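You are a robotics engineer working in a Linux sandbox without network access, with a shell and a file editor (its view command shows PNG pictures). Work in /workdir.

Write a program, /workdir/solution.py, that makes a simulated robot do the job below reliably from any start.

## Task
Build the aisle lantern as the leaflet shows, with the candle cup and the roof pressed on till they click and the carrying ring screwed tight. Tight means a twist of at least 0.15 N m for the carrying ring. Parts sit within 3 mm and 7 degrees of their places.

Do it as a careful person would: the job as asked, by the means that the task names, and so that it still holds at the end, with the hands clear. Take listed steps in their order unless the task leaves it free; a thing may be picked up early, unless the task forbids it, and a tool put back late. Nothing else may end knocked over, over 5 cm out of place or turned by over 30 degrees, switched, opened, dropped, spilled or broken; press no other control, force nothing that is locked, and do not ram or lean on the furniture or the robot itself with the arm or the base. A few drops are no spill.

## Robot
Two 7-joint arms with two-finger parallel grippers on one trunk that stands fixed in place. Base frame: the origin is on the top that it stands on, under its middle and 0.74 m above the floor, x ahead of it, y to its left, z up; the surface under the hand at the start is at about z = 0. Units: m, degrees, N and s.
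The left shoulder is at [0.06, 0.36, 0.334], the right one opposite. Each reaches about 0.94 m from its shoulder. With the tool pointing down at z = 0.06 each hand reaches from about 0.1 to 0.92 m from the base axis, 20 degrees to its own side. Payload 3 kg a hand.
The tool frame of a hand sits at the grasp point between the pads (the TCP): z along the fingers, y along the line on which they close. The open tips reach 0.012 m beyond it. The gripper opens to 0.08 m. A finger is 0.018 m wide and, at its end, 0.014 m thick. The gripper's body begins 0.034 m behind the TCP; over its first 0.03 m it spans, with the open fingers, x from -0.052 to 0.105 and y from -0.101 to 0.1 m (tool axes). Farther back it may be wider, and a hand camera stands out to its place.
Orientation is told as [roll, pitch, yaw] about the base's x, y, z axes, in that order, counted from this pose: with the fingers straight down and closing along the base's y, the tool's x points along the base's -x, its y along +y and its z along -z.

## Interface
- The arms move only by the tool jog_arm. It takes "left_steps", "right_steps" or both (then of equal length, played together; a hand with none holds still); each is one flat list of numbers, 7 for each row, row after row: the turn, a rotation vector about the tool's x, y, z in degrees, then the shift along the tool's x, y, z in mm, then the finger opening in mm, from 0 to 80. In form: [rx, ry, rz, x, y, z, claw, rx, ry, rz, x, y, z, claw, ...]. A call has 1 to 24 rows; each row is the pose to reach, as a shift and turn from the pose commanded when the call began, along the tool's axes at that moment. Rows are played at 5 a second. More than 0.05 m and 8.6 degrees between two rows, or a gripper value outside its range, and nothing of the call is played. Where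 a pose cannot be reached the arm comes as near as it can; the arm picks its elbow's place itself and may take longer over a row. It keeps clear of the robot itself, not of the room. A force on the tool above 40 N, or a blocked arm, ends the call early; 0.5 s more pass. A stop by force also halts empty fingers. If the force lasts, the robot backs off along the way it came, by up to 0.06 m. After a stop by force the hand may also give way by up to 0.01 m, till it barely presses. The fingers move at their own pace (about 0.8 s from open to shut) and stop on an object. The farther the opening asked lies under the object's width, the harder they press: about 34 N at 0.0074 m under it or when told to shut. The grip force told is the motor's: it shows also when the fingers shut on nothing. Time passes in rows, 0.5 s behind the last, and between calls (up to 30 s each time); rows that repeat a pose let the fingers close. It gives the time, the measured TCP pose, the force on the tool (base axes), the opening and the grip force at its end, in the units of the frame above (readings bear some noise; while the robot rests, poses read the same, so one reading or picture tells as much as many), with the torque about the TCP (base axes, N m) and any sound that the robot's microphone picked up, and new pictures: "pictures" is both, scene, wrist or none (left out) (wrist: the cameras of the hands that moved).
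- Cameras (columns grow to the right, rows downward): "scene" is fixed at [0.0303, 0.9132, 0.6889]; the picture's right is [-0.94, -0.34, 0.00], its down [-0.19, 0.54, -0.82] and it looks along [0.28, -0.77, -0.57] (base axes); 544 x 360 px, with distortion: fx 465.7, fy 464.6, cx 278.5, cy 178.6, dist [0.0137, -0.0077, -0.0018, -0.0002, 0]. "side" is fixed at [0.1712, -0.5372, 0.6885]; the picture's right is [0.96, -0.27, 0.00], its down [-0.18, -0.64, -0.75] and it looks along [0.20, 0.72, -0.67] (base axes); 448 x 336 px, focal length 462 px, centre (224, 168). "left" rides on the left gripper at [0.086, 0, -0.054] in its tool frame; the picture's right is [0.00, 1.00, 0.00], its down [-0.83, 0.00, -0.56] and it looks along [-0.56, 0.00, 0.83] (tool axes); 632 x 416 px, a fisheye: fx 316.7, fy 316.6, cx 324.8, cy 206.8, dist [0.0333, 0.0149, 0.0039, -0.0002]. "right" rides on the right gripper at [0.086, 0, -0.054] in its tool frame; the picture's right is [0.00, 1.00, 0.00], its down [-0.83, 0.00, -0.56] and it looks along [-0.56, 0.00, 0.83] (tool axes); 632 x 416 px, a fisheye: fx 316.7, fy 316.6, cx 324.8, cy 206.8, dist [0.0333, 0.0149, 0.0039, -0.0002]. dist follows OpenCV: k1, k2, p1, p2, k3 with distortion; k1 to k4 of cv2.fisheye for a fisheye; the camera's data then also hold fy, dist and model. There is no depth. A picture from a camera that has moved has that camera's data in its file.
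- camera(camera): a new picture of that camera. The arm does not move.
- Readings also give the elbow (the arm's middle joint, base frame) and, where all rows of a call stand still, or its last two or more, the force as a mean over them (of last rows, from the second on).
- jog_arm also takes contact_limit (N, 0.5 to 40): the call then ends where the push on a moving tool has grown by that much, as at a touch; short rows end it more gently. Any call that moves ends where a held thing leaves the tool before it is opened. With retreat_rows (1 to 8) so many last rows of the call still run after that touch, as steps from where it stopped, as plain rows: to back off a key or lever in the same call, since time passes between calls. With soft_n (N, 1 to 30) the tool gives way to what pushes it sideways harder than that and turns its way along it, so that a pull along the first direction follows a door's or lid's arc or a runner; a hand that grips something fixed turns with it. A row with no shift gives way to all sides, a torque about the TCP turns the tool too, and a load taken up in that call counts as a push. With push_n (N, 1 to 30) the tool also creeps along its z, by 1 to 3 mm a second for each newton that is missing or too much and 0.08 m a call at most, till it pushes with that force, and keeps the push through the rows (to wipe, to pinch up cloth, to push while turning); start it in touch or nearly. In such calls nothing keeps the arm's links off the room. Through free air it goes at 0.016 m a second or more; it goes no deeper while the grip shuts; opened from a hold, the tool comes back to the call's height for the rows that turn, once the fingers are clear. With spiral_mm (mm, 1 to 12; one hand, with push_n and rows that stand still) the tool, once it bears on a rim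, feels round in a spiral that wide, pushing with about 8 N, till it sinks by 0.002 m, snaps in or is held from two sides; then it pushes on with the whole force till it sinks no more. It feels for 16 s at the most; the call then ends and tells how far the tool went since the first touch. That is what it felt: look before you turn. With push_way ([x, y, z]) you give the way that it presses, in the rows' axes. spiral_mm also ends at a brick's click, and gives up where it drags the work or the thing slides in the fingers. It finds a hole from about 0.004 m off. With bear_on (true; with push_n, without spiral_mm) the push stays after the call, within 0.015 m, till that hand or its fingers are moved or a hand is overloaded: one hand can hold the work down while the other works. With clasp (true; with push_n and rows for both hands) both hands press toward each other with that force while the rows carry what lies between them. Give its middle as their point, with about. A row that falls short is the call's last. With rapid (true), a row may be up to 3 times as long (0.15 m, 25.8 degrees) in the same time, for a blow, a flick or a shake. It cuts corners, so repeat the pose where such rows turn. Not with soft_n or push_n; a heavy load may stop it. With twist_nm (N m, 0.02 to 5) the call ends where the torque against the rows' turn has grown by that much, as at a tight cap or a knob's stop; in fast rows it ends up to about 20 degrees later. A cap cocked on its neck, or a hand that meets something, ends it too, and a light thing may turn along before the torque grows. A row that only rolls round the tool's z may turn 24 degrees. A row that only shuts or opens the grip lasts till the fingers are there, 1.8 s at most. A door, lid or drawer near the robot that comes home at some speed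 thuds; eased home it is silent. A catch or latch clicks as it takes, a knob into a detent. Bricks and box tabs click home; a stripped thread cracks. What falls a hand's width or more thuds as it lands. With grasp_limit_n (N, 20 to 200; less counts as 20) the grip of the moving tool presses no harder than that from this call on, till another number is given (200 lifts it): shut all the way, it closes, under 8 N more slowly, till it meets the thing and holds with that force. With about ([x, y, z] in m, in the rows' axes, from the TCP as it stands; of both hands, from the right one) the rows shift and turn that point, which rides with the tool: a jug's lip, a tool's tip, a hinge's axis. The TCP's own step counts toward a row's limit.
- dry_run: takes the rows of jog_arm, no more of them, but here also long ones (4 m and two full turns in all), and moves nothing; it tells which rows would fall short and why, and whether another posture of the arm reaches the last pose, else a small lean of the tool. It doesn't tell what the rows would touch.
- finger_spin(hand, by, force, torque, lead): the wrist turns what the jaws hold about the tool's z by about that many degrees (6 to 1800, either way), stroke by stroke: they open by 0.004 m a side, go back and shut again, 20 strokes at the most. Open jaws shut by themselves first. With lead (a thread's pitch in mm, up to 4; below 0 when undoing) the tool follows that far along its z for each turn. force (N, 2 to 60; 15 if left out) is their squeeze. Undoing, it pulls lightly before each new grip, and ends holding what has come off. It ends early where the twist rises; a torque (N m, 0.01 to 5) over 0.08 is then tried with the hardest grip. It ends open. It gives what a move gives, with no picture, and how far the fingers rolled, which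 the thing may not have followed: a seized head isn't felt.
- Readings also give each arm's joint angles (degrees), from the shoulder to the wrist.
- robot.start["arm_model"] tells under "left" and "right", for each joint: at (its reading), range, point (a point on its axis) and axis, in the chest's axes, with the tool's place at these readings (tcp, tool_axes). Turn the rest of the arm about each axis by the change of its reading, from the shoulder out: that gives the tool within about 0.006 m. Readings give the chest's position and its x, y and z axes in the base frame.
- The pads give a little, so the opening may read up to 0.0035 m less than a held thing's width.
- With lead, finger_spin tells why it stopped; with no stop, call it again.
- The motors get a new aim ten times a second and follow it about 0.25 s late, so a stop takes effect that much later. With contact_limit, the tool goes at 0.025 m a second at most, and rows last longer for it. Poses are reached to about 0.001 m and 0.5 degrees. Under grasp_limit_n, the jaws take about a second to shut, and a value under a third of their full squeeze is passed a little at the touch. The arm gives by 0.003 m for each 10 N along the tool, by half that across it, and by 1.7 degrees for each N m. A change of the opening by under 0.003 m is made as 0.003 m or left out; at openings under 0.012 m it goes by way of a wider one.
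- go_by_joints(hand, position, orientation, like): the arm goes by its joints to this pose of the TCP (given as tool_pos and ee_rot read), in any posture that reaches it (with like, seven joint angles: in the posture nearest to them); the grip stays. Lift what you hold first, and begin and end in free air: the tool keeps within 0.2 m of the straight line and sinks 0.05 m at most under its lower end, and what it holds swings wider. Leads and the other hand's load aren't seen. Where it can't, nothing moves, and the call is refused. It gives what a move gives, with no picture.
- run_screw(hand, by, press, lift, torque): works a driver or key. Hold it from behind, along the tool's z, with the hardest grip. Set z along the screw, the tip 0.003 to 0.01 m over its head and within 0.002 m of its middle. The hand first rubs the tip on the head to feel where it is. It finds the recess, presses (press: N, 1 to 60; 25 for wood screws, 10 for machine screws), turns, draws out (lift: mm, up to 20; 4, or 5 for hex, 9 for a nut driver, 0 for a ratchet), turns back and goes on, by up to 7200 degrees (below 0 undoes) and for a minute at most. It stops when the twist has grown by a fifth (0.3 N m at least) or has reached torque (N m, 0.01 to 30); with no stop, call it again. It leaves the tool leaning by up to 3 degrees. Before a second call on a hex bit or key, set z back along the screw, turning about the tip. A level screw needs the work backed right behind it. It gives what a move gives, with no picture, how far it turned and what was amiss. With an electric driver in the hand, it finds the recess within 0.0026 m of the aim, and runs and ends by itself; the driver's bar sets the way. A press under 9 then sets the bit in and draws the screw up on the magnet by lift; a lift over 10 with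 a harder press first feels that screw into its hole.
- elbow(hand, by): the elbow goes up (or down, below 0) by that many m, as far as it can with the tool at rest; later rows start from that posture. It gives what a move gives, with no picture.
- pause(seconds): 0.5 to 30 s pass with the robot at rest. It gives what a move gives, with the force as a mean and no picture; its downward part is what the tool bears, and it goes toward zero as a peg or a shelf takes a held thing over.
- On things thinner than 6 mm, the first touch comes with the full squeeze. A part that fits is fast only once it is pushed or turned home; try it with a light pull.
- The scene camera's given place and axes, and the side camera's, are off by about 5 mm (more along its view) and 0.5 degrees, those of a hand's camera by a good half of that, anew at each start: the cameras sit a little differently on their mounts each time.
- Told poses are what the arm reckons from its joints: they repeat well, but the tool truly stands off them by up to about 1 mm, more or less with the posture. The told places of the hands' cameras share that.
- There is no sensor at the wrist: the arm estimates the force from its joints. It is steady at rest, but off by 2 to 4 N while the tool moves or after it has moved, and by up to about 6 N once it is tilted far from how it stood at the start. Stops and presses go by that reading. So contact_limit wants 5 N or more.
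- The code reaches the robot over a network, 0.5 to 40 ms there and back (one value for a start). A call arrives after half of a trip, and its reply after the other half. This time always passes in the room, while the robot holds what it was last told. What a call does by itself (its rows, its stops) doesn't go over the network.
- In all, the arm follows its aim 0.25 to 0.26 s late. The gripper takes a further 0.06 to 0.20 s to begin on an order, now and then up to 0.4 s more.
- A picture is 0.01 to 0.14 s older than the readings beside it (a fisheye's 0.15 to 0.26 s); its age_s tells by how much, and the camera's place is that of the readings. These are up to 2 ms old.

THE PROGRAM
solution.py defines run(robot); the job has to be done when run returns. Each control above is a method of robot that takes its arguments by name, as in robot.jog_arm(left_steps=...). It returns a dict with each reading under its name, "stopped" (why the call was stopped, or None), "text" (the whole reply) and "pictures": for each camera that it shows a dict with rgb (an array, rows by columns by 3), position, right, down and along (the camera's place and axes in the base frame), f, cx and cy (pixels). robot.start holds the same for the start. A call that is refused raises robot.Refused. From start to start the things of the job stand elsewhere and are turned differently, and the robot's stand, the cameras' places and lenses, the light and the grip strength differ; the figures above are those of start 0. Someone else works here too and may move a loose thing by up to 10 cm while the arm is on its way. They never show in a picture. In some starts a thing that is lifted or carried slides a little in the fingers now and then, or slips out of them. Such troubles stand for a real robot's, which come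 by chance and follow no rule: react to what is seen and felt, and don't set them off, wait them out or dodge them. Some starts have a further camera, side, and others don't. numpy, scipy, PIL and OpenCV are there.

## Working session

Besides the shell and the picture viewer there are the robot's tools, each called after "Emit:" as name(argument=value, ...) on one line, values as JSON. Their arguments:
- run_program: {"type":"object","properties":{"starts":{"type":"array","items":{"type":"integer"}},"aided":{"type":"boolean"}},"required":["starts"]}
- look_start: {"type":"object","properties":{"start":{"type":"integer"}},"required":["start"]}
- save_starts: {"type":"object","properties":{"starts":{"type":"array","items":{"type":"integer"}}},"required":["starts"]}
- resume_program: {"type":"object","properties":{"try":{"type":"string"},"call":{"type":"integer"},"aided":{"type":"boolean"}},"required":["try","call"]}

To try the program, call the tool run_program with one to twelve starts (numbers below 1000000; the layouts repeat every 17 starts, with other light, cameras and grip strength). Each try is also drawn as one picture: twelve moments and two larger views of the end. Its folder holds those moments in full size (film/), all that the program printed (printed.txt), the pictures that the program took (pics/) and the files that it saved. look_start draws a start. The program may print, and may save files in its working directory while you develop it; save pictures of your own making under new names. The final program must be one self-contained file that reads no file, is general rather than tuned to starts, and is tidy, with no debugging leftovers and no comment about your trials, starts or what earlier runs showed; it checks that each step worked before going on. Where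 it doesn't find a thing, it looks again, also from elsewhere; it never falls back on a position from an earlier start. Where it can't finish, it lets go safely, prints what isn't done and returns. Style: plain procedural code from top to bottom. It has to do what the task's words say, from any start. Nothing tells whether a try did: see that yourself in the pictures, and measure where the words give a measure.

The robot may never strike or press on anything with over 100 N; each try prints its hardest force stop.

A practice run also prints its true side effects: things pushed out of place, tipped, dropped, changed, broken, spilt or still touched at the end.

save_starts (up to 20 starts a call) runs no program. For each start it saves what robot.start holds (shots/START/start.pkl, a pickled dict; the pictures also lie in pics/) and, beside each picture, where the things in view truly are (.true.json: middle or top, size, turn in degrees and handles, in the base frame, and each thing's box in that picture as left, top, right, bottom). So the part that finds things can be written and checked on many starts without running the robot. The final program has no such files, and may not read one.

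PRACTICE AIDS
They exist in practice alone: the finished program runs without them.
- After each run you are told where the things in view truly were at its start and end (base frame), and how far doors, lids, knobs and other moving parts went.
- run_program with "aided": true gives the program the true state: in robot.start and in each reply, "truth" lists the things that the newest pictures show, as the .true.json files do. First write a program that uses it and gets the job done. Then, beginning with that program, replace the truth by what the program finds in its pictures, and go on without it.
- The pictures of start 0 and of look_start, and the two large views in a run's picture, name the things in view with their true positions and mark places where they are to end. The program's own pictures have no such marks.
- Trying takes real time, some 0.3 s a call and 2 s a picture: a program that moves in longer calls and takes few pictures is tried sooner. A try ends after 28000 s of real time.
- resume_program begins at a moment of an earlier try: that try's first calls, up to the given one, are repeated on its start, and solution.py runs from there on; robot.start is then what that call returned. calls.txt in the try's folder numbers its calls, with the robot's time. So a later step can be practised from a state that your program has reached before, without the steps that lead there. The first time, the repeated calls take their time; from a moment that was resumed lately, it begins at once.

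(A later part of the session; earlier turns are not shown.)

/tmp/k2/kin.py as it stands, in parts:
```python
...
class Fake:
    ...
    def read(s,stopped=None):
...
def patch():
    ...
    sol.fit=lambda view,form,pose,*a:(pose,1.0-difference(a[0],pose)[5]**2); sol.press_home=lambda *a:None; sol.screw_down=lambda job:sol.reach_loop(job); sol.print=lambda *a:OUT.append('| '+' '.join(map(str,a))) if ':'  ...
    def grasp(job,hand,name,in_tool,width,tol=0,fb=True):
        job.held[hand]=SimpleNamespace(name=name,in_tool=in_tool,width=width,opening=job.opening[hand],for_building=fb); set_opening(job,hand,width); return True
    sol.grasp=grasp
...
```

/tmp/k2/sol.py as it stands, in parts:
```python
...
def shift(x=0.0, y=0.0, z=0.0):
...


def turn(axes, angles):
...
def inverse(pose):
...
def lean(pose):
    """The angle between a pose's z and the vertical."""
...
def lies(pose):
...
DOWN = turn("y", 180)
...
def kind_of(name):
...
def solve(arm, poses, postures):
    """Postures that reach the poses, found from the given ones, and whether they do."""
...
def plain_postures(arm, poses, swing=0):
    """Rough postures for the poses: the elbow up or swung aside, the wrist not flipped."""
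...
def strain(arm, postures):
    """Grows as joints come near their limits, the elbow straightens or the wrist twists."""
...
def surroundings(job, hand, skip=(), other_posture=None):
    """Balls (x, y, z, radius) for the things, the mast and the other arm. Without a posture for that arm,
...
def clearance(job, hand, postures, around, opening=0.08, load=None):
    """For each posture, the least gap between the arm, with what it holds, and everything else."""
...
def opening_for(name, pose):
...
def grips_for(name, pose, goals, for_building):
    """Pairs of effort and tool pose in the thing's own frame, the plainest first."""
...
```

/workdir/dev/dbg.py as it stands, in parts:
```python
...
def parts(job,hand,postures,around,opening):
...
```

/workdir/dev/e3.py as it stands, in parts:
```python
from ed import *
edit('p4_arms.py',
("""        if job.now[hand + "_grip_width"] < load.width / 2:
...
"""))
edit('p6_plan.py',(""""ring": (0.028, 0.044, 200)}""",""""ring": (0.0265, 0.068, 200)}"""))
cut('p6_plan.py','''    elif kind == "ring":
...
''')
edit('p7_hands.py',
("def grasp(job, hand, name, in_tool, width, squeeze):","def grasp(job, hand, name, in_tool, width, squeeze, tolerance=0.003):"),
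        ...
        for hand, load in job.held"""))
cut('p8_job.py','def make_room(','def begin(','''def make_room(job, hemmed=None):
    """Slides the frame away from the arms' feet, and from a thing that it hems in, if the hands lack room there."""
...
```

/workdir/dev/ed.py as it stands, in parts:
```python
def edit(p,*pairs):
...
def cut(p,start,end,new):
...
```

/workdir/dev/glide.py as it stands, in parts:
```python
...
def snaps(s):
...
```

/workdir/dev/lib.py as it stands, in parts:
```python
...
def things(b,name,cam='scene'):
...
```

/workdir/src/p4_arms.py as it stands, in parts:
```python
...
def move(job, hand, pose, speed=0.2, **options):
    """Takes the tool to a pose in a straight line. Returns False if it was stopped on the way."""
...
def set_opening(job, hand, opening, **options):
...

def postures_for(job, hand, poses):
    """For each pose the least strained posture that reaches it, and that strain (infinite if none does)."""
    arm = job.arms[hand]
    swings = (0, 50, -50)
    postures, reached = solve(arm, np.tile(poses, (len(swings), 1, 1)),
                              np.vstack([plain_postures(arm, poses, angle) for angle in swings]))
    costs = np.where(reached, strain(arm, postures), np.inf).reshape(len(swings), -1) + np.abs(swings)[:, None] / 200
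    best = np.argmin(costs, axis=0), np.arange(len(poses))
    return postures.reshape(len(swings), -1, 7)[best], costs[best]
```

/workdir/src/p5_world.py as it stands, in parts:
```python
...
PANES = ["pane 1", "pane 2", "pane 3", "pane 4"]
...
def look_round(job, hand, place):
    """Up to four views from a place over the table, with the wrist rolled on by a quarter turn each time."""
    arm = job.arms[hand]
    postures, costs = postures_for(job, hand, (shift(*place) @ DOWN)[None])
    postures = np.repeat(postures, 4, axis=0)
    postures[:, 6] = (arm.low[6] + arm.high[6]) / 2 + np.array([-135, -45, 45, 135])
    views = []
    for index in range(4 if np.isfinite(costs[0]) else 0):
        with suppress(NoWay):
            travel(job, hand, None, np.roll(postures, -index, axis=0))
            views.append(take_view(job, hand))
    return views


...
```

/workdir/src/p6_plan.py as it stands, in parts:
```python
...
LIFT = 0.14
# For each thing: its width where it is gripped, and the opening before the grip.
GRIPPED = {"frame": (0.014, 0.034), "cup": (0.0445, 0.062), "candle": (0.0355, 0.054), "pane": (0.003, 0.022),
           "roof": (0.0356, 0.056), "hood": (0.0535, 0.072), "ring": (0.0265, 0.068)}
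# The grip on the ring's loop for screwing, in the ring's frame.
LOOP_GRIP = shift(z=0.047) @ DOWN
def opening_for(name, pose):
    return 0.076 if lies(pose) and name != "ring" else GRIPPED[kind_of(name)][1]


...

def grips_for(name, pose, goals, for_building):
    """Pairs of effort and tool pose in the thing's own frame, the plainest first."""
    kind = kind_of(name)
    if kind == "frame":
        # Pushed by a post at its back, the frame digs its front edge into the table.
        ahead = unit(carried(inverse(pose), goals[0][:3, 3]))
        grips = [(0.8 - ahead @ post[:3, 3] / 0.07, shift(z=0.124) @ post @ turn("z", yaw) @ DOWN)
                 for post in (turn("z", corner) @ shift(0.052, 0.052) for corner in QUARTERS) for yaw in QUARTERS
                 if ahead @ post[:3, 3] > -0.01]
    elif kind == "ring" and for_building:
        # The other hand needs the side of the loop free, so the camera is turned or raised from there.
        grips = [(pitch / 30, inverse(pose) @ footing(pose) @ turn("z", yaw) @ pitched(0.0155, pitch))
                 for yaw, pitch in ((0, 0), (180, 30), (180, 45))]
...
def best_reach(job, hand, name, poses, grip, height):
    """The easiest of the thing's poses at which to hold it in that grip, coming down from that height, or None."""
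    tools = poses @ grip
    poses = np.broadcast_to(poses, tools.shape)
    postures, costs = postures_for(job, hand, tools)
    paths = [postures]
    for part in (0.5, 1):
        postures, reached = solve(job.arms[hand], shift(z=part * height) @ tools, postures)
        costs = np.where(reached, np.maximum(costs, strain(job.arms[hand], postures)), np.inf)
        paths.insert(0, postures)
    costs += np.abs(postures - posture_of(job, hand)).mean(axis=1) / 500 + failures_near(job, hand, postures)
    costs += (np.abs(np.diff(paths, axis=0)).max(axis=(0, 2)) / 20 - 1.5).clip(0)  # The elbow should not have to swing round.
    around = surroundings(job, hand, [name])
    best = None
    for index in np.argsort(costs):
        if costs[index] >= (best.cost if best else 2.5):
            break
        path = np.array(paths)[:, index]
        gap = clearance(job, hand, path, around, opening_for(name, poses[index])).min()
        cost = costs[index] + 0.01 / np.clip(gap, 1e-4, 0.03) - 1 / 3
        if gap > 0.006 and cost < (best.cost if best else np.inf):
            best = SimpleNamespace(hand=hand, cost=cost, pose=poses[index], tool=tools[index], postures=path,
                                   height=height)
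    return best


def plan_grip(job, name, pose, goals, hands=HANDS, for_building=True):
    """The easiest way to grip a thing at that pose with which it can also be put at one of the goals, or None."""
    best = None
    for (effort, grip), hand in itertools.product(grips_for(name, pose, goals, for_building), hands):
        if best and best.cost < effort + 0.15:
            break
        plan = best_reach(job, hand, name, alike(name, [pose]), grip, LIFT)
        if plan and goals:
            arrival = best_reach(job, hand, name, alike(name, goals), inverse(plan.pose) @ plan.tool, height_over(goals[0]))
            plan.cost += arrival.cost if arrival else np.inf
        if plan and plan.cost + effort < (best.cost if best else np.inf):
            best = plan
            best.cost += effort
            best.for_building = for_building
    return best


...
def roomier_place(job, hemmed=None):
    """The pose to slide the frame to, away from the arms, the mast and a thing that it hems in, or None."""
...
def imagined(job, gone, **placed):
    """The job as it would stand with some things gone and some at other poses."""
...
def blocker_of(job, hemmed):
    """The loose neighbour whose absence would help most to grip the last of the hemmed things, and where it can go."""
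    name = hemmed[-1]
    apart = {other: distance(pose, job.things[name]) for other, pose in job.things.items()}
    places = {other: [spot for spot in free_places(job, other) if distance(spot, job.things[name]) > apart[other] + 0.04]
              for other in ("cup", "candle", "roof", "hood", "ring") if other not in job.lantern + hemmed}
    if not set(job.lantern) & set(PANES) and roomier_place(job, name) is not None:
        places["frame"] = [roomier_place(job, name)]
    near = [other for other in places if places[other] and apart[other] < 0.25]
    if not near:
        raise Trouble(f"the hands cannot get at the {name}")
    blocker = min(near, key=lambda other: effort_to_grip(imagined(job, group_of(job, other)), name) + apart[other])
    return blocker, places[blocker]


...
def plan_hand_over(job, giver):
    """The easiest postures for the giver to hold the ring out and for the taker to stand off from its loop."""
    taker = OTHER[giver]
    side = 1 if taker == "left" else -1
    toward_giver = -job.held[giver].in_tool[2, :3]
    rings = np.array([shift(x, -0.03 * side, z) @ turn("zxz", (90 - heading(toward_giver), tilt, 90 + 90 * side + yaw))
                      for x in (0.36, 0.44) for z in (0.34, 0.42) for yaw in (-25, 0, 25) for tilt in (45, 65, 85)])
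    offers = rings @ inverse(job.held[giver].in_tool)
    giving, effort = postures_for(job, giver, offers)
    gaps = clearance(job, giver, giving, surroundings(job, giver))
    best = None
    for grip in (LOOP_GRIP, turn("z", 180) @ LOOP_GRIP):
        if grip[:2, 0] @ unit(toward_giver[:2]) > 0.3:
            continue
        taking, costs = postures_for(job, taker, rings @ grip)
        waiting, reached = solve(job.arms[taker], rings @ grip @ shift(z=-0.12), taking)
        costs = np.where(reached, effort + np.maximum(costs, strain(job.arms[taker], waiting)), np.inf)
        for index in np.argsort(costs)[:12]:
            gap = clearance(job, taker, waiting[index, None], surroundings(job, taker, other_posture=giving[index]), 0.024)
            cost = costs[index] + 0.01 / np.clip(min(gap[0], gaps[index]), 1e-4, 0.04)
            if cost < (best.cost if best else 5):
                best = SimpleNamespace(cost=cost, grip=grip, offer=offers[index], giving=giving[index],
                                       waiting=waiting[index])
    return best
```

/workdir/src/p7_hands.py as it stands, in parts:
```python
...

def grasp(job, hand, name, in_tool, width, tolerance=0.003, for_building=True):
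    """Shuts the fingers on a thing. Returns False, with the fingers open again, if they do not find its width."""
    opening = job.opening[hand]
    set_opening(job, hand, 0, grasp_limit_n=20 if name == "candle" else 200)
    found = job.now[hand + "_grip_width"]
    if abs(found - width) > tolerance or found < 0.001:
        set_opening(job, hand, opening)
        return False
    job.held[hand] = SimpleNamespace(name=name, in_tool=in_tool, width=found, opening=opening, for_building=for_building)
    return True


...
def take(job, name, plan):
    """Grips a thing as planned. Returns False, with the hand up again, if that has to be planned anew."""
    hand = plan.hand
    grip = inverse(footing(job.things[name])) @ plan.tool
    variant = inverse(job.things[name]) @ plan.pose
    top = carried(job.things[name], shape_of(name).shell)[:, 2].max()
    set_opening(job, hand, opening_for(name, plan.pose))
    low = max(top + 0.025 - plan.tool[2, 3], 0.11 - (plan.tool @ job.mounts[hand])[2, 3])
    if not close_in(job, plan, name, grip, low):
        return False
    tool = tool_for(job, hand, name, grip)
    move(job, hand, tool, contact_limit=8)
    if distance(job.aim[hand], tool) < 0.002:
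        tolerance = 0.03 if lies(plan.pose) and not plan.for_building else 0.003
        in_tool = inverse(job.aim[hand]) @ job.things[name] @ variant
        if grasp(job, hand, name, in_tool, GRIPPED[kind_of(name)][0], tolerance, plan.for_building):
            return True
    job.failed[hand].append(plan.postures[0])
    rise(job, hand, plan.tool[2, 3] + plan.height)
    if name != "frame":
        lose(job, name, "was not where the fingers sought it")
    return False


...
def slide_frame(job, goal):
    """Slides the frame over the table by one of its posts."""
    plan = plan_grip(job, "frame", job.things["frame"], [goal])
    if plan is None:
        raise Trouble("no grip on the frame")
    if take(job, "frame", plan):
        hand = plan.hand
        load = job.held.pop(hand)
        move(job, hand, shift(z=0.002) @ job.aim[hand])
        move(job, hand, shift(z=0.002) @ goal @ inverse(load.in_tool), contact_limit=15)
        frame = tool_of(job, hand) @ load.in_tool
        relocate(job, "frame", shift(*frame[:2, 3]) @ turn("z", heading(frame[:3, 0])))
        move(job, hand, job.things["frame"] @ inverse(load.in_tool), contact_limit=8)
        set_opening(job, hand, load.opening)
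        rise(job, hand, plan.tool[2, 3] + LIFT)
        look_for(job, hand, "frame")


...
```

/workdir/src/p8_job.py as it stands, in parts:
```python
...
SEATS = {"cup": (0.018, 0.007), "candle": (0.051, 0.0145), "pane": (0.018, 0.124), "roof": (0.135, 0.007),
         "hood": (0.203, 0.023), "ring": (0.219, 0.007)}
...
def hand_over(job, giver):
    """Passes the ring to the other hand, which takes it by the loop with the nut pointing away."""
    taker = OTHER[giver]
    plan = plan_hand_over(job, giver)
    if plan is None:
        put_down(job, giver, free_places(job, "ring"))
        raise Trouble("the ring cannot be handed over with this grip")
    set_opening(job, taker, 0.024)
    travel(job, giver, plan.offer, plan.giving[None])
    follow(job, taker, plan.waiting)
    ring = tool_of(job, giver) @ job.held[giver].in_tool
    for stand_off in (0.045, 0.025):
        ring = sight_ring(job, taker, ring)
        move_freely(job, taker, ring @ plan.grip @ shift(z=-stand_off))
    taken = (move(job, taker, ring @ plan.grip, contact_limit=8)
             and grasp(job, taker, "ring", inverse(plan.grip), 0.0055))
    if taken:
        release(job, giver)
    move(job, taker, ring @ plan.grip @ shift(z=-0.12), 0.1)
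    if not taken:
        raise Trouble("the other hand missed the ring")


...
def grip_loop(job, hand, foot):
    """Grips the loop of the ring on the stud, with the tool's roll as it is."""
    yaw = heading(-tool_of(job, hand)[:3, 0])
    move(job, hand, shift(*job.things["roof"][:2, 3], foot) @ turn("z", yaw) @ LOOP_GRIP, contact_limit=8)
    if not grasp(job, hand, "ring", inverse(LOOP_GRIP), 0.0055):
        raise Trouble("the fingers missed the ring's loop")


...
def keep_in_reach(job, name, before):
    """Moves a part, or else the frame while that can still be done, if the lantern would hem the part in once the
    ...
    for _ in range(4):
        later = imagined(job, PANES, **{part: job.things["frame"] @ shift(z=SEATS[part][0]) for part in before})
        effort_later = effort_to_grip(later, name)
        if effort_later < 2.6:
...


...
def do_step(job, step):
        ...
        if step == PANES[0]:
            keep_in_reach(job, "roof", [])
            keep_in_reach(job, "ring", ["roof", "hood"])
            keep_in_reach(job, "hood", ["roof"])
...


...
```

```bash
cd /workdir; cat src/p3_vision.py
```

```text
# ---------------------------------------------------------------- pictures


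def read_view(picture):
    """A picture with its camera's pose and lens."""
    camera = shift(*picture["position"])
    axes = np.column_stack([picture["right"], picture["down"], picture["along"]])
    camera[:3, :3] = Rotation.from_matrix(axes).as_matrix()
    rgb = cv2.GaussianBlur(picture["rgb"][:, :, :3].astype(np.float32) / 255, (0, 0), 0.7)
    return SimpleNamespace(
        camera=camera, lab=cv2.cvtColor(rgb, cv2.COLOR_RGB2Lab), centre=np.array([picture["cx"], picture["cy"]]),
        focal=np.array([picture["f"], picture.get("fy", picture["f"])]), fisheye=picture.get("model") == "fisheye",
        dist=np.array(picture.get("dist", np.zeros(5)), float))


def fisheye_radius(view, angle):
    k, square = view.dist, angle * angle
    return angle * (1 + square * (k[0] + square * (k[1] + square * (k[2] + square * k[3]))))


def pixels_of(view, points):
    """Where points of the base frame appear in a picture."""
    x, y, z = np.moveaxis((points - view.camera[:3, 3]) @ view.camera[:3, :3], -1, 0)
    off = np.hypot(x, y) + 1e-12
    if view.fisheye:
        radius = fisheye_radius(view, np.minimum(np.arctan2(off, z), 1.6))
    else:
        slope = np.minimum(off / np.maximum(z, 1e-6), 1.5)
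        radius = slope * (1 + slope ** 2 * (view.dist[0] + slope ** 2 * view.dist[1]))
    return np.stack([x, y], axis=-1) * (radius / off)[..., None] * view.focal + view.centre


def inside(view, pixels, margin=2):
    height, width = view.lab.shape[:2]
    return np.all((pixels >= margin) & (pixels <= [width - 1 - margin, height - 1 - margin]), axis=-1)


def sampled(image, pixels):
    """The image's values at pixels of any array shape."""
    flat = pixels.reshape(-1, 2).astype(np.float32)
    padded = np.pad(flat, ((0, 1024 - len(flat) % 1024), (0, 0))).reshape(-1, 1024, 2)
    values = cv2.remap(image, padded, None, cv2.INTER_LINEAR, borderMode=cv2.BORDER_REPLICATE)
    return values.reshape(-1, *image.shape[2:])[:len(flat)].reshape(*pixels.shape[:-1], *image.shape[2:])


def table_colour(lab):
    hue = np.degrees(np.arctan2(lab[..., 2], lab[..., 1]))
    return (np.hypot(lab[..., 1], lab[..., 2]) > 0.22 * (lab[..., 0] + 16)) & (hue > -15) & (hue < 36)


def find_table(views):
    """The edges (normal, -offset) of the table top, and the plane (normal, offset) of the wall over its far edge."""
    ground = np.dstack(np.meshgrid(np.arange(-0.3, 1.2, 0.005), np.arange(-1, 1.2, 0.005), [0.0]))
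    seen = np.zeros(ground.shape[:2], bool)
    for view in views:
        pixels = pixels_of(view, ground)
        steep = np.linalg.norm(ground - view.camera[:3, 3], axis=2) < 3 * view.camera[2, 3]
        seen |= ndimage.binary_opening(table_colour(sampled(view.lab, pixels)) & inside(view, pixels) & steep,
                                       iterations=3)
    labels = ndimage.label(seen)[0]
    table = ground[labels == np.argmax(np.bincount(labels[seen]))]
    normals = np.array([turn("z", angle)[:3, 0] for angle in np.arange(-65, 30, 0.5)])
    offsets = np.percentile(table @ normals.T, 99.8, axis=0)
    best = np.argmax(np.sum(table @ normals.T > offsets - 0.02, axis=0))
    return ConvexHull(table[:, :2]).equations, np.r_[normals[best], offsets[best] + 0.003]


# ---------------------------------------------------------------- finding things by colour


def ramp(values, low, high):
    return np.clip((values - low) / (high - low), 0, 1)


def table_behind(view, table, blockers):
    """A mask of the pixels of a fisheye picture that have the table behind them and no blocker in front."""
    height, width = view.lab.shape[:2]
    flat = (np.dstack(np.meshgrid(np.arange(1.5, width, 4), np.arange(1.5, height, 4))) - view.centre) / view.focal
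    angles = np.linspace(0, 1.6, 100)
    angle = np.interp(np.linalg.norm(flat, axis=2), fisheye_radius(view, angles), angles)[..., None]
    rays = np.dstack([unit(flat) * np.sin(angle), np.cos(angle)]).reshape(-1, 3) @ view.camera[:3, :3].T
    ground = view.camera[:3, 3] + rays * view.camera[2, 3] / np.maximum(-rays[:, 2:], 1e-3)
    mask = np.all(ground[:, :2] @ table[:, :2].T + table[:, 2] < 0, axis=1) & unhidden(view, ground, blockers)
    mask = cv2.resize(np.float32(mask.reshape(flat.shape[:2])), (width, height))
    return np.pad(mask[1:-1, 1:-1], 1)


def colour_maps(view, counts):
    """For each colour a picture of two channels: how much a pixel has that colour, and how much it counts."""
    light, red, yellow = np.moveaxis(view.lab, 2, 0)
    chroma, hue = np.hypot(red, yellow) / (light + 16), np.degrees(np.arctan2(yellow, red))
    bare = table_colour(view.lab)
    paler = (light + 16) / (np.median(light[bare]) + 16 if bare.any() else 60)
    yellowish, glare = ramp(hue, 36, 50), ramp(light, 85, 93) * ramp(chroma, 0.3, 0.16)
    maps = {"white": (ramp(chroma - 0.1 * yellowish, 0.2, 0.12) * ramp(light, 25, 40), counts),
            "yellow": (yellowish * ramp(hue, 125, 110) * ramp(chroma, 0.16, 0.3), counts * (1 - 0.9 * glare)),
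            "pink": (ramp(paler, 1, 1.4) * ramp(red - 0.8 * np.abs(yellow), -2, 2), counts)}
    return {colour: np.float32(np.dstack([values * weights, weights])) for colour, (values, weights) in maps.items()}


def colour_shares(views, form, poses, count, gap):
    """For each pose, how much of the thing's colour lies on its faces, and how much that far beyond its outline."""
    # An upright face of the candle has the colour of the table, so only those that look up tell where it is.
    telling = (form.colour != "pink") | (form.faces[:, 3:] @ poses[0, 2, :3] > 0.6)
    faces, edges = form.faces[telling][:count], form.outline[:count]
    halo = edges[:, :3] + gap * unit(edges[:, 6:9] + edges[:, 9:])
    sums = np.tile([0.02, 0.06], (2, len(poses), 1))
    for view in views:
        rays = view.camera[:3, 3] - poses[:, :3, 3]
        near = (unit(rays)[:, 2] > 0.5) & inside(view, pixels_of(view, poses[:, :3, 3]), -100)
        if not near.any():
            continue
        eyes = np.einsum("na,nab->nb", rays[near], poses[near, :3, :3])
        front, first, second = (eyes @ rows[:, k:k + 3].T > np.sum(rows[:, :3] * rows[:, k:k + 3], axis=1)
                                for rows, k in ((faces, 3), (edges, 6), (edges, 9)))
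        for total, points, shown in zip(sums, (faces[:, :3], halo), (front, first != second)):
            placed = points @ poses[near, :3, :3].transpose(0, 2, 1) + poses[near, None, :3, 3]
            values = np.einsum("nk,nkc->nc", shown, sampled(view.maps[form.colour], pixels_of(view, placed)))
            total[near] += values / (shown.sum(axis=1)[:, None] + 0.1) * unit(rays[near])[:, 2:] ** 4
    return sums[:, :, 0] / sums[:, :, 1]


def likeness(views, form, poses, count=300, gap=0.005):
    return np.subtract(*colour_shares(views, form, poses, count, gap))


def search(views, form, rests, middle, reach, taken):
    """The three likeliest poses of a thing that lies as in one of the rests, but moved to within reach of the
    middle. It is not sought near the taken points."""
    size = np.min(form.high[:2] - form.low[:2])
    spacing = max(size / 8, 0.007)
    centre = (form.low + form.high) / 2
    places = grid_of(middle, reach, spacing)
    places = places[cKDTree(taken[:, :2]).query(places)[0] > size / 3]
    turns = np.array([shift(*-carried(rest, centre)[:2]) @ rest for rest in rests])
    poses = np.repeat(turns[None], len(places), axis=0)
    poses[:, :, :2, 3] += places[:, None]
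    poses = poses[np.argsort(-colour_shares(views, form, poses[:, 0], 16, spacing)[0])[:800]].reshape(-1, 4, 4)
    for samples in (32, 200):
        poses = poses[np.argsort(-likeness(views, form, poses, samples, spacing))[:400]]
    found = []
    while len(poses) and len(found) < 3:
        best = poses[0]
        poses = poses[np.linalg.norm(poses[:, :2, 3] - best[:2, 3], axis=1) > 0.6 * size]
        for step in (spacing / 2, spacing / 4, 0.002, 0.001):
            pivot = shift(*carried(best, centre))
            nearby = np.array([pivot @ shift(x, y) @ turn("z", angle) @ inverse(pivot) @ best
                               for x, y in itertools.product((-step, 0, step), repeat=2)
                               for angle in ([0, -700 * step, 700 * step] if len(rests) > 1 else [0])])
            best = nearby[np.argmax(likeness(views, form, nearby, gap=max(1.5 * step, 0.005)))]
        found.append(best)
    return found


def grid_of(middle, reach, step):
    offsets = [np.arange(-half, half + step / 2, step) for half in np.broadcast_to(reach, 2)]
    return np.dstack(np.meshgrid(*offsets)).reshape(-1, 2) + middle


# ---------------------------------------------------------------- fitting shapes to edges

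CHANNEL_WEIGHTS = np.array([1, 1.5, 1.5], np.float32)


def unhidden(view, points, blockers):
    """Which points the camera sees past the blockers, each a (shape, pose)."""
    free = np.ones(len(points), bool)
    for form, pose in blockers:
        if len(form.quads) == 0:
            continue
        back = inverse(pose)
        eye = carried(back, view.camera[:3, 3])
        rays = carried(back, points) - eye
        middle = (form.low + form.high) / 2 - eye
        close = np.linalg.norm(np.cross(unit(rays), middle), axis=1) < np.linalg.norm(form.high - form.low) / 2
        depths = np.sum((form.quads[:, 0] - eye) * form.normals, axis=1)
        front = depths < 0
        if not (close.any() and front.any()):
            continue
        quads = form.quads[front] - eye
        hit = rays[close] @ form.normals[front].T < depths[front] - 1e-4
        for corner in range(4):
            hit &= rays[close] @ np.cross(quads[:, corner], quads[:, corner - 1]).T >= -1e-14
        free[close] &= ~hit.any(axis=1)
    return free


def seen_edges(view, form, pose, blockers=(), most=600):
    """Indices of the edge samples that show in the view."""
    rays = form.edges[:, :3] - carried(inverse(pose), view.camera[:3, 3])
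    first, second = (np.sum(rays * form.edges[:, k:k + 3], axis=1) < 0 for k in (6, 9))
    sharp = np.sum(form.edges[:, 6:9] * form.edges[:, 9:], axis=1) < 0.83
    across = np.abs(np.sum(unit(rays) * form.edges[:, 3:6], axis=1)) < 0.97
    index = np.flatnonzero(((first != second) | (first & sharp)) & across)
    index = index[np.unique(np.linspace(0, len(index) - 1, min(most, len(index))).astype(int))]
    points = carried(pose, form.edges[index, :3])
    return index[inside(view, pixels_of(view, points), 4) & unhidden(view, points, [(form, pose), *blockers])]


def edge_pixels(view, edges, pose):
    """The pixels of edge samples, and the directions across the edges there."""
    pixels = pixels_of(view, carried(pose, edges[:, :3]))
    along = unit(pixels_of(view, carried(pose, edges[:, :3] + 1e-4 * edges[:, 3:6])) - pixels)
    return pixels, along[:, ::-1] * [1, -1]


def edge_offsets(view, pixels, across, reach):
    """How far across from each pixel the likeliest edge lies, and how clear it is (0 to 1)."""
    steps = np.arange(-np.ceil(reach) - 1, np.ceil(reach) + 1.1, 0.5)
    along = across[:, ::-1] * [1, -1]
    places = pixels[:, None] + steps[:, None] * across[:, None]
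    profile = sum(sampled(view.lab, places + side * along[:, None]) for side in (-1, 0, 1)) / 3 * CHANNEL_WEIGHTS
    slope = np.linalg.norm(profile[:, 2:] - profile[:, :-2], axis=2)
    before, here, after = slope[:, :-2], slope[:, 1:-1], slope[:, 2:]
    clear = here ** 2 / (here ** 2 + 9)
    merit = ((here >= before) & (here > after)) * np.sqrt(here) * clear * np.exp(-(steps[2:-2] / reach) ** 2 * 2)
    best = np.arange(len(pixels)), np.argmax(merit, axis=1)
    fraction = (before - after)[best] / np.minimum((before - 2 * here + after)[best], -1e-6) / 2
    return steps[2:-2][best[1]] + np.clip(fraction, -0.5, 0.5) / 2, clear[best] * (merit[best] > 0)


def pixel_pull(view, points, across):
    """How many pixels across its edge each point moves per metre along each base axis."""
    here = pixels_of(view, points)
    return np.column_stack([np.sum((pixels_of(view, points + 1e-5 * axis) - here) * across, axis=1)
                            for axis in np.eye(3)]) / 1e-5


def fit(view, form, pose, about, spread, blockers=(), reaches=(6, 4, 3, 2, 2, 2)):
    """Moves a shape until its edges lie on those in the picture. Spread tells how far it may shift along and
    turn (radians) round the axes of the pose `about`. Returns the pose and the share of edges that match."""
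    rest = inverse(about) @ pose
    step = np.zeros(6)
    match = 0.0
    for reach in reaches:
        frame = nudged(about, step)
        edges = form.edges[seen_edges(view, form, frame @ rest, blockers)]
        if len(edges) < 12:
            return pose, 0.0
        pixels, across = edge_pixels(view, edges, frame @ rest)
        offsets, clear = edge_offsets(view, pixels, across, reach)
        pull = pixel_pull(view, carried(frame @ rest, edges[:, :3]), across) @ frame[:3, :3]
        effect = np.hstack([pull, np.cross(carried(rest, edges[:, :3]), pull)])
        change = np.zeros(6)
        for _ in range(4):
            weights = clear / (1 + ((offsets - effect @ change) / (0.3 * reach)) ** 2) ** 2
            change = np.linalg.solve(effect.T * weights @ effect + np.diag(1 / np.square(spread)),
                                     effect.T * weights @ offsets - step / np.square(spread))
        step += change
        match = np.mean(clear * np.exp(-((offsets - effect @ change) / 1.2) ** 2)) * min(1, len(edges) / 40)
    return nudged(about, step) @ rest, match


def best_fit(view, form, guesses, about, spread, blockers):
    """The pose and match of the best fit from several first guesses."""
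    return max((fit(view, form, guess, about, spread, blockers) for guess in guesses), key=lambda result: result[1])


def fit_on_table(view, form, pose, blockers, may_turn=True):
    """Fits a thing that rests on something level: it may only shift, and turn round the vertical."""
    about = shift(*carried(pose, (form.low + form.high) / 2))
    reach = np.clip(0.004 * view.focal[0] / distance(about, view.camera), 3, 9)
    spread = (0.01, 0.01, 1e-6, 1e-6, 1e-6, 0.2 if may_turn else 1e-6)
    return fit(view, form, pose, about, spread, blockers, (reach, reach, 4, 3, 2, 2))


def mount_by_fingers(view, width):
    """Where the camera truly sits on the hand, from where the finger pads show in its picture."""
    marks = finger_marks(width)
    slopes = np.sqrt(np.hypot(*np.gradient(view.lab[:, :, 0])))
    offsets = np.array([(x, y, z) for x, y in grid_of(np.zeros(2), 0.008, 0.0008) for z in np.arange(-0.02, 0.021, 0.0016)])
    points = carried(view.tool, marks.edges[::3, :3]) + (offsets @ view.camera[:3, :3].T)[:, None]
    scores = sampled(ndimage.gaussian_filter(slopes, 1), pixels_of(view, points)).mean(axis=1)
    guesses = [shift(*view.camera[:3, :3] @ offset) @ view.tool for offset in offsets[np.argsort(-scores)[:5]]]
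    tool, match = best_fit(view, marks, guesses, view.camera, [0.01] * 3 + [0.005] * 3, ())
    return inverse(tool) @ view.camera, match


def tilt_of_camera(views, things):
    """The small turn about the fingers that makes one hand's views agree on where the things stand."""
    sightings = []
    for view, name in itertools.product(views, ("frame", "roof", "hood", "cup", "candle")):
        if name in things and unit(view.camera[:3, 3] - things[name][:3, 3])[2] > 0.7:
            form = shape_of(name)
            pose, match = fit_on_table(view, form, things[name], view.blockers)
            if match > 0.45:
                sightings.append((name, view, carried(pose, (form.low + form.high) / 2)))

    def scatter(angles):
        places = {}
        for name, view, point in sightings:
            change = nudged(view.tool, np.r_[0, 0, 0, angles]) @ inverse(view.tool)
            eye, aim = carried(change, np.array([view.camera[:3, 3], point]))
            places.setdefault(name, []).append(eye + (aim - eye) * (point[2] - eye[2]) / (aim[2] - eye[2]))
        return np.concatenate([angles / [16, 16, 2]] + [np.ravel(group - np.mean(group, axis=0)) for group in places.values()])

    return nudged(np.eye(4), np.r_[0, 0, 0, least_squares(scatter, np.zeros(3), loss="cauchy", f_scale=0.001, gtol=1e-14).x])
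```

```bash
cd /workdir; grep -H -E "pane.*slipped" runs/*/trace.txt runs/028*/printed.txt | cut -c1-120; cat dev/slips.py | head -30; cd /tmp/k2; cat g0.txt g1.txt | grep -c OK; grep -h FAIL g0.txt g1.txt | cut -c1-170
```

```text
runs/023_start7/trace.txt:sol.Trouble: the pane 2 slipped out of the fingers
runs/024_start20/trace.txt:Trouble: the pane 4 slipped out of the fingers
runs/025_start35/trace.txt:sol.Trouble: the pane 3 slipped out of the fingers
runs/025_start41/trace.txt:sol.Trouble: the pane 1 slipped out of the fingers
runs/025_start46/trace.txt:sol.Trouble: the pane 2 slipped out of the fingers
runs/028_start94/printed.txt:pane 3: the pane 3 slipped out of the fingers
runs/028_start94/printed.txt:pane 4: the pane 4 slipped out of the fingers
import glob,pickle,numpy as np,sys,os
for d in sorted(glob.glob('/workdir/runs/0*')):
    if len(sys.argv)>1 and os.path.basename(d)[:3]<sys.argv[1]: continue
    try: S,C=pickle.load(open(d+'/state.pkl','rb'))
    except Exception: continue
    g={}; ng=0
    for i,(tag,n,k,r) in enumerate(C):
        if 'grasp_limit_n' in k:
            h='left' if 'left_steps' in k else 'right'; g[h]=(r['time_s'],np.array(r[h+'_tool_pos']),i,tag); ng+=1
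        if 'left the tool' in (r.get('stopped') or ''):
            h=k.get('hand') or ('left' if 'left_steps' in k else 'right')
            if h in g: print(os.path.basename(d),g[h][3],'|',tag,n[:3],'calls',i-g[h][2],'dt',round(r['time_s']-g[h][0],1),'d',np.round(np.array(r[h+'_tool_pos'])-g[h][1],2))
339
FAIL (0, 'ring', 2) [0.104 0.029] | ring: the hands cannot get at the ring (54s)
FAIL (2, 'hood', 2) [ 0.008 -0.122] | hood: the hands cannot get at the hood (41s)
FAIL (2, 'hood', 3) [ 0.03  -0.162] | hood: the hands cannot get at the hood (34s)
FAIL (2, 'hood', 4) [ 0.083 -0.234] | hood: the hands cannot get at the hood (31s)
FAIL (2, 'ring', 2) [0.006 0.15 ] | ring: no clear way for the left arm | ring: the hands cannot get at the ring (496s)
FAIL (2, 'ring', 3) [0.028 0.111] | ring: the hands cannot get at the ring (26s)
FAIL (6, 'ring', 4) [ 0.043 -0.192] | ring: the hands cannot get at the ring (16s)
FAIL (10, 'ring', 1) [0.155 0.025] | ring: the hands cannot get at the ring (42s)
FAIL (14, 'ring', 2) [0.027 0.136] | ring: the hands cannot get at the ring (33s)
FAIL (1, 'hood', 1) [ 0.212 -0.033] | hood: the hands cannot get at the hood (103s)
FAIL (1, 'ring', 2) [0.421 0.038] | ring: the hands cannot get at the ring (53s)
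```

```bash
cd /workdir/dev; export OMP_NUM_THREADS=1; sleep 120; cat /tmp/k2/g?.txt | grep -c OK; grep -h FAIL /tmp/k2/g?.txt | cut -c1-40 | tr '\n' ';'; cat > t_bold.py <<'E'
from glide import *
from dbg import parts
np.set_printoptions(suppress=True,precision=3,linewidth=200)
def best(job,name,margin,swings=(0,50,-50),period=15):
    out=[]
    for hand in HANDS:
        arm=job.arms[hand]; around=surroundings(job,hand,[name]); around[len(around)-9:,3]-=0.02-margin
        for effort,grip in grips_for(name,job.things[name],[],False):
            P=job.things[name]; poses=np.array([P]) if lies(P) else np.array([P@turn('z',a) for a in range(0,360,period)])
            tools=poses@grip
            for sw in swings:
                q,r=solve(arm,tools,plain_postures(arm,tools,sw)); c=np.where(r,strain(arm,q),np.inf); paths=[q]
                for part in (0.5,1):
                    q,r=solve(arm,shift(z=part*LIFT)@tools,q); c=np.where(r,np.maximum(c,strain(arm,q)),np.inf); paths.append(q)
                c+=(np.abs(np.diff(paths, axis=0)).max(axis=(0, 2)) / 20 - 1.5).clip(0)
                for i in np.flatnonzero(c<2.5):
                    g=clearance(job,hand,np.array(paths)[:,i],around,opening_for(name,P)).min(); out.append((g,hand,sw,round(180-lean(tools[i])),round(c[i],1),np.array(paths)[:,i],around))
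    b=max(out,key=lambda r:r[0]); return round(b[0],4),*b[1:5],min(parts(job,b[1],b[5],b[6],opening_for(name,P)))[1]
for s,name,xy in eval(sys.argv[1]):
    job=snaps(s)[name]; job.things[name][:2,3]=xy
    print(s,name,xy,best(job,name,0.02),best(job,name,0.005,(0,50,-50,90,-90),5),flush=True)
E
python3 t_bold.py "[(4,'cup',(0.022,0.13)),(0,'ring',(0.104,0.029)),(2,'hood',(0.008,-0.122)),(2,'hood',(0.03,-0.162)),(2,'hood',(0.083,-0.234))]" > /tmp/a.txt & python3 t_bold.py "[(2,'ring',(0.028,0.111)),(2,'ring',(0.006,0.15)),(6,'ring',(0.043,-0.192)),(10,'ring',(0.155,0.025)),(14,'ring',(0.027,0.136))]" > /tmp/b.txt; wait; cat /tmp/a.txt /tmp/b.txt | sed 's/np.float64//g'
```

```text
359
FAIL (0, 'ring', 2) [0.104 0.029] | ring;FAIL (2, 'hood', 2) [ 0.008 -0.122] | ho;FAIL (2, 'hood', 3) [ 0.03  -0.162] | ho;FAIL (2, 'hood', 4) [ 0.083 -0.234] | ho;FAIL (2, 'ring', 2) [0.006 0.15 ] | ring;FAIL (2, 'ring', 3) [0.028 0.111] | ring;FAIL (6, 'ring', 4) [ 0.043 -0.192] | ri;FAIL (10, 'ring', 1) [0.155 0.025] | rin;FAIL (14, 'ring', 2) [0.027 0.136] | rin;FAIL (1, 'hood', 1) [ 0.212 -0.033] | ho;FAIL (1, 'ring', 2) [0.421 0.038] | ring;4 cup (0.022, 0.13) ((0.0108), 'right', -50, 42, (0.5), 'box0 [-0.06  0.    0.09  0.04]') ((0.0184), 'right', 90, 30, (0.0), 'handtable')
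0 ring (0.104, 0.029) ((0.0), 'left', 0, 30, (0.1), 'box0 [0.16 0.07 0.14 0.  ]') ((0.0), 'left', 0, 30, (0.1), 'box0 [0.16 0.07 0.14 0.  ]')
2 hood (0.008, -0.122) ((0.0108), 'left', 50, 42, (0.3), 'box0 [-0.06  0.    0.09  0.04]') ((0.0144), 'right', 90, 30, (2.4), 'box1 [-0.06  0.    0.09  0.04]')
2 hood (0.03, -0.162) ((0.0014), 'right', 50, 42, (2.1), 'box1 [-0.06  0.    0.09  0.04]') ((0.0102), 'left', -90, 42, (0.0), 'box1 [0.03 0.   0.09 0.04]')
2 hood (0.083, -0.234) ((0.0007), 'right', 50, 52, (1.5), 'handtable') ((0.0036), 'left', -90, 18, (0.0), 'link5 [-0.01  0.    0.41  0.03]')
2 ring (0.028, 0.111) ((0.0124), 'right', -50, 42, (0.1), 'box1 [0.06 0.36 0.   0.12]') ((0.0172), 'right', 90, 30, (0.0), 'box5 [0.06 0.36 0.26 0.08]')
2 ring (0.006, 0.15) ((0.0083), 'left', -50, 52, (1.7), 'handtable') ((0.0152), 'right', -90, 30, (0.5), 'box0 [0.   0.   0.02 0.05]')
6 ring (0.043, -0.192) ((0.0083), 'right', 50, 52, (1.8), 'handtable') ((0.0106), 'left', 0, 42, (0.3), 'box0 [ 0.06 -0.36  0.    0.11]')
10 ring (0.155, 0.025) ((0.0), 'left', 0, 0, (0.5), 'box0 [0.14 0.11 0.12 0.  ]') ((0.0), 'left', 0, 0, (0.5), 'box0 [0.14 0.11 0.12 0.  ]')
14 ring (0.027, 0.136) ((0.0074), 'right', 50, 30, (0.0), 'handtable') ((0.0215), 'right', 50, 30, (0.0), 'box1 [0.06 0.36 0.26 0.08]')
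```

```bash
cd /workdir/dev; export OMP_NUM_THREADS=1; pkill -f glide.py; python3 - <<'E'
from ed import *
cut('p4_arms.py','def postures_for(',None,'''def postures_for(job, hand, poses):
    """For each swing of the elbow and each pose, a posture that reaches it and its strain (infinite if none does)."""
    arm = job.arms[hand]
    swings = np.array([0, 50, -50, 90, -90])
    postures, reached = solve(arm, np.tile(poses, (len(swings), 1, 1)),
                              np.vstack([plain_postures(arm, poses, angle) for angle in swings]))
    costs = np.where(reached, strain(arm, postures), np.inf).reshape(len(swings), -1)
    return postures.reshape(len(swings), -1, 7), costs + (swings[:, None] / 100) ** 2


def easiest_postures(job, hand, poses):
    postures, costs = postures_for(job, hand, poses)
    best = np.argmin(costs, axis=0), np.arange(len(poses))
    return postures[best], costs[best]
''')
edit('p5_world.py',('postures, costs = postures_for(job, hand, (shift','postures, costs = easiest_postures(job, hand, (shift'))
edit('p6_plan.py',('giving, effort = postures_for(','giving, effort = easiest_postures('),('taking, costs = postures_for(','taking, costs = easiest_postures('),
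('''    tools = poses @ grip
    poses = np.broadcast_to(poses, tools.shape)
    postures, costs = postures_for(job, hand, tools)
    paths = [postures]
''','''    postures, costs = postures_for(job, hand, poses @ grip)
    usable = costs < 2.5
    if not usable.any():
        return None
    poses, tools = (np.broadcast_to(each, usable.shape + (4, 4))[usable] for each in (poses, poses @ grip))
    postures, costs = postures[usable], costs[usable]
    paths = [postures]
'''),
('''    around = surroundings(job, hand, [name])
    best = None
    for index''','''    around = surroundings(job, hand, job.lantern if name == "frame" else [name])
    best = None
    for index'''),
('''def grips_for(name, pose, goals, for_building):''','''def grips_for(job, name, pose, goals, for_building):'''),
('itertools.product(grips_for(name, pose, goals, for_building), hands)','itertools.product(grips_for(job, name, pose, goals, for_building), hands)'),
('''    if kind == "frame":
        # Pushed''','''    if kind == "frame" and "roof" in job.lantern:
        grips = [(0, np.array([shift(z=0.229) @ turn("z", yaw) @ DOWN for yaw in range(0, 360, 30)]))]
    elif kind == "frame":
        # Pushed'''),
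('''    if not set(job.lantern) & set(PANES) and roomier_place(job, name) is not None:''','''    if ("roof" in job.lantern or not set(job.lantern) & set(PANES)) and roomier_place(job, name) is not None:'''),
('''# For each thing: its width where it is gripped, and the opening before the grip.
GRIPPED = {"frame": (0.014, 0.034), "cup": (0.0445, 0.062), "candle": (0.0355, 0.054), "pane": (0.003, 0.022),
           "roof": (0.0356, 0.056), "hood": (0.0535, 0.072), "ring": (0.0265, 0.068)}
''','''# For each thing: the least and the greatest width at which the fingers may find it, and their opening before.
GRIPPED = {"frame": (0.005, 0.017, 0.034), "cup": (0.0415, 0.0475, 0.062), "candle": (0.0325, 0.0385, 0.054),
           "pane": (0.001, 0.006, 0.022), "roof": (0.0326, 0.0386, 0.056), "hood": (0.0505, 0.0565, 0.072),
           "ring": (0.0235, 0.0295, 0.068), "loop": (0.0025, 0.0085, 0.024)}
'''),('GRIPPED[kind_of(name)][1]','GRIPPED[kind_of(name)][2]'))
edit('p7_hands.py',('''def grasp(job, hand, name, in_tool, width, tolerance=0.003, for_building=True):''','''def grasp(job, hand, name, in_tool, widths, for_building=True):'''),
('''    if abs(found - width) > tolerance or found < 0.001:''','''    if not widths[0] <= found <= widths[1]:'''),
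('''        tolerance = 0.03 if lies(plan.pose) and not plan.for_building else 0.003
''','''        widths = (0.003, 0.07) if lies(plan.pose) and not plan.for_building else GRIPPED[kind_of(name)]
'''),('GRIPPED[kind_of(name)][0], tolerance, plan.for_building','widths, plan.for_building'),
('''0.11 - (plan.tool @ job.mounts[hand])[2, 3])''','''0.11 - (plan.tool @ job.mounts[hand])[2, 3], 0.02)'''),
('''    """Slides the frame over the table by one of its posts."""''','''    """Slides the frame over the table, raised a little by one of its posts or, once the roof is on, by the stud."""'''),
('''        move(job, hand, shift(z=0.002) @ job.aim[hand])
        move(job, hand, shift(z=0.002) @ goal''','''        raised = shift(z=0.005 if "roof" in job.lantern else 0.002)
        move(job, hand, raised @ job.aim[hand])
        move(job, hand, raised @ goal'''))
edit('p8_job.py',('inverse(plan.grip), 0.0055))','inverse(plan.grip), GRIPPED["loop"]))'),('inverse(LOOP_GRIP), 0.0055):','inverse(LOOP_GRIP), GRIPPED["loop"]):'),
('set_opening(job, taker, 0.024)','set_opening(job, taker, GRIPPED["loop"][2])'),
('later = imagined(job, PANES, **{part: job.things["frame"] @ shift(z=SEATS[part][0]) for part in before})',
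 '''later = imagined(job, set(PANES) - {name},
                         **{part: job.things["frame"] @ shift(z=SEATS[part][0]) for part in before})'''),
('''            keep_in_reach(job, "roof", [])
''','''            for name in (*PANES, "roof"):
                keep_in_reach(job, name, [])
'''))
s=open('kin.py').read()
s=s.replace('''    def grasp(job,hand,name,in_tool,width,tol=0,fb=True):
''','''    def grasp(job,hand,name,in_tool,widths,fb=True):
        width=0.0265 if name=='ring' and widths[1]>0.02 else (widths[0]+widths[1])/2
''')
open('kin.py','w').write(s)
E
python3 build.py; ./kin.sh "range(17)"
```

```text
1961 lines
0  fr:r-0.1/-0 cu:r0.5/-0 ca:r1.9/-0 pa:r0.9/-0 pa:r0.9/-0 pa:r0.9/-0 pa:r1.4/15 ro:l1.2/30 > ro:r0.1/-0 ho:r0.2/-0 ri:l2.4/-18 > ri:r0.1/-0 (73s)
1  cu:r0.5/-0 ca:r0.6/-0 pa:r0.9/-0 pa:r0.9/-0 pa:l1.0/-0 pa:l0.2/-0 ro:r0.8/-0 ho:l0.5/-0 ri:l1.5/15 > ri:r0.1/-0 (45s)
2  cu:r0.5/-0 ca:r1.5/-0 fr:l0.1/-0 pa:l0.9/-0 pa:l0.9/-0 pa:l0.9/-0 pa:l0.2/-0 ro:r0.3/-0 ho:l1.6/30 ri:r2.2/-18 > ri:r0.1/-0 (58s)
3  cu:r1.5/-18 > cu:l0.6/-0 ca:l0.8/-0 pa:l0.9/-0 pa:l0.9/-0 pa:l0.9/-0 pa:l0.5/-0 ro:l0.6/-0 ho:l0.3/-0 ri:r3.1/42 > ri:r0.1/-0 (36s)
4  FAIL no clear way for the left arm (57s)
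5  cu:l4.2/62 > cu:r0.6/-0 ca:r2.8/-18 > ca:r0.8/-0 pa:r0.9/-0 pa:r0.9/-0 pa:r0.9/-0 pa:r0.2/-0 ro:l0.7/15 > ro:r0.1/-0 ho:r1.1/15 ri:l0.4/-0 (66s)
6  fr:r0.2/-0 cu:r0.7/-0 ca:l2.5/52 > ca:r0.7/-0 pa:r0.9/-0 pa:r1.0/-0 pa:r1.7/15 pa:l2.4/15 ro:l0.8/15 > ro:r0.8/-0 ho:r1.2/15 ri:l2.2/30 > ri:l0.0/-0 (66s)
7  cu:r0.5/-0 ca:l1.2/-0 pa:l0.9/-0 pa:l0.9/-0 pa:r1.0/-0 pa:r0.2/-0 ro:r0.4/-0 ho:r0.3/-0 ri:r0.3/-0 (15s)
8  cu:r1.0/-0 ca:r0.7/-0 pa:r0.9/-0 pa:r0.9/-0 pa:r0.9/-0 pa:r0.3/-0 ro:r0.0/-0 ho:l0.4/-0 ri:r1.1/-18 > ri:r0.1/-0 (23s)
9  cu:r1.7/-18 > cu:r0.5/-0 ca:r1.0/-0 pa:r0.9/-0 pa:r0.9/-0 pa:l1.0/-0 pa:l0.2/-0 ro:l1.6/30 > ro:l0.1/-0 ho:r0.4/-0 ri:r0.3/-0 (32s)
10  fr:r-0.2/-0 cu:r0.5/-0 ca:r1.1/15 > ca:r0.7/-0 pa:r0.9/-0 pa:r0.9/-0 pa:r1.1/-0 pa:r0.6/-0 ro:l0.2/-0 > ro:r0.7/-0 ho:r0.8/15 ri:l2.3/15 > ri:l0.2/-0 (53s)
11  fr:r-0.2/-0 cu:r0.6/-0 ca:r0.6/-0 pa:r0.9/-0 pa:r0.9/-0 pa:r0.9/-0 pa:r0.2/-0 ro:r0.1/-0 ho:r0.3/-0 ri:l3.0/-30 > ri:l0.1/-0 (69s)
12  cu:r1.6/-18 > cu:r0.5/-0 ca:r1.0/-0 pa:r0.9/-0 pa:r0.9/-0 pa:l1.0/-0 pa:r1.1/15 ro:r0.1/-0 ho:l1.3/-0 ri:l4.6/45 (66s)
13  fr:r-0.1/-0 cu:r0.6/-0 ca:l0.9/15 > ca:r0.7/-0 pa:r0.9/-0 pa:r0.9/-0 pa:r0.9/-0 pa:r0.9/15 ro:l1.9/42 > ro:r0.1/-0 ho:r1.0/15 ri:l0.3/-0 (29s)
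14  cu:r1.0/-0 ca:r0.7/-0 pa:r0.9/-0 pa:r0.9/-0 pa:l1.1/-0 pa:l2.0/15 ro:l0.4/-0 ho:r0.4/-0 ri:r2.6/-18 > ri:r0.1/-0 (42s)
15  cu:r0.7/-0 ca:r1.7/-18 > ca:r0.7/-0 pa:r0.9/-0 pa:r0.9/-0 pa:r0.9/-0 pa:r0.5/-0 ro:l1.6/30 > ro:l0.9/-0 ho:r0.8/-0 ri:r0.3/-0 (36s)
16  fr:r-0.2/-0 cu:r1.2/15 > cu:r0.5/-0 ca:r0.6/-0 pa:r1.0/-0 pa:r1.9/-0 pa:l2.2/-0 pa:l1.8/15 ro:l0.2/-0 > ro:r0.1/-0 ho:r0.6/-0 ri:l3.0/30 > ri:r0.1/-0 (70s)
```

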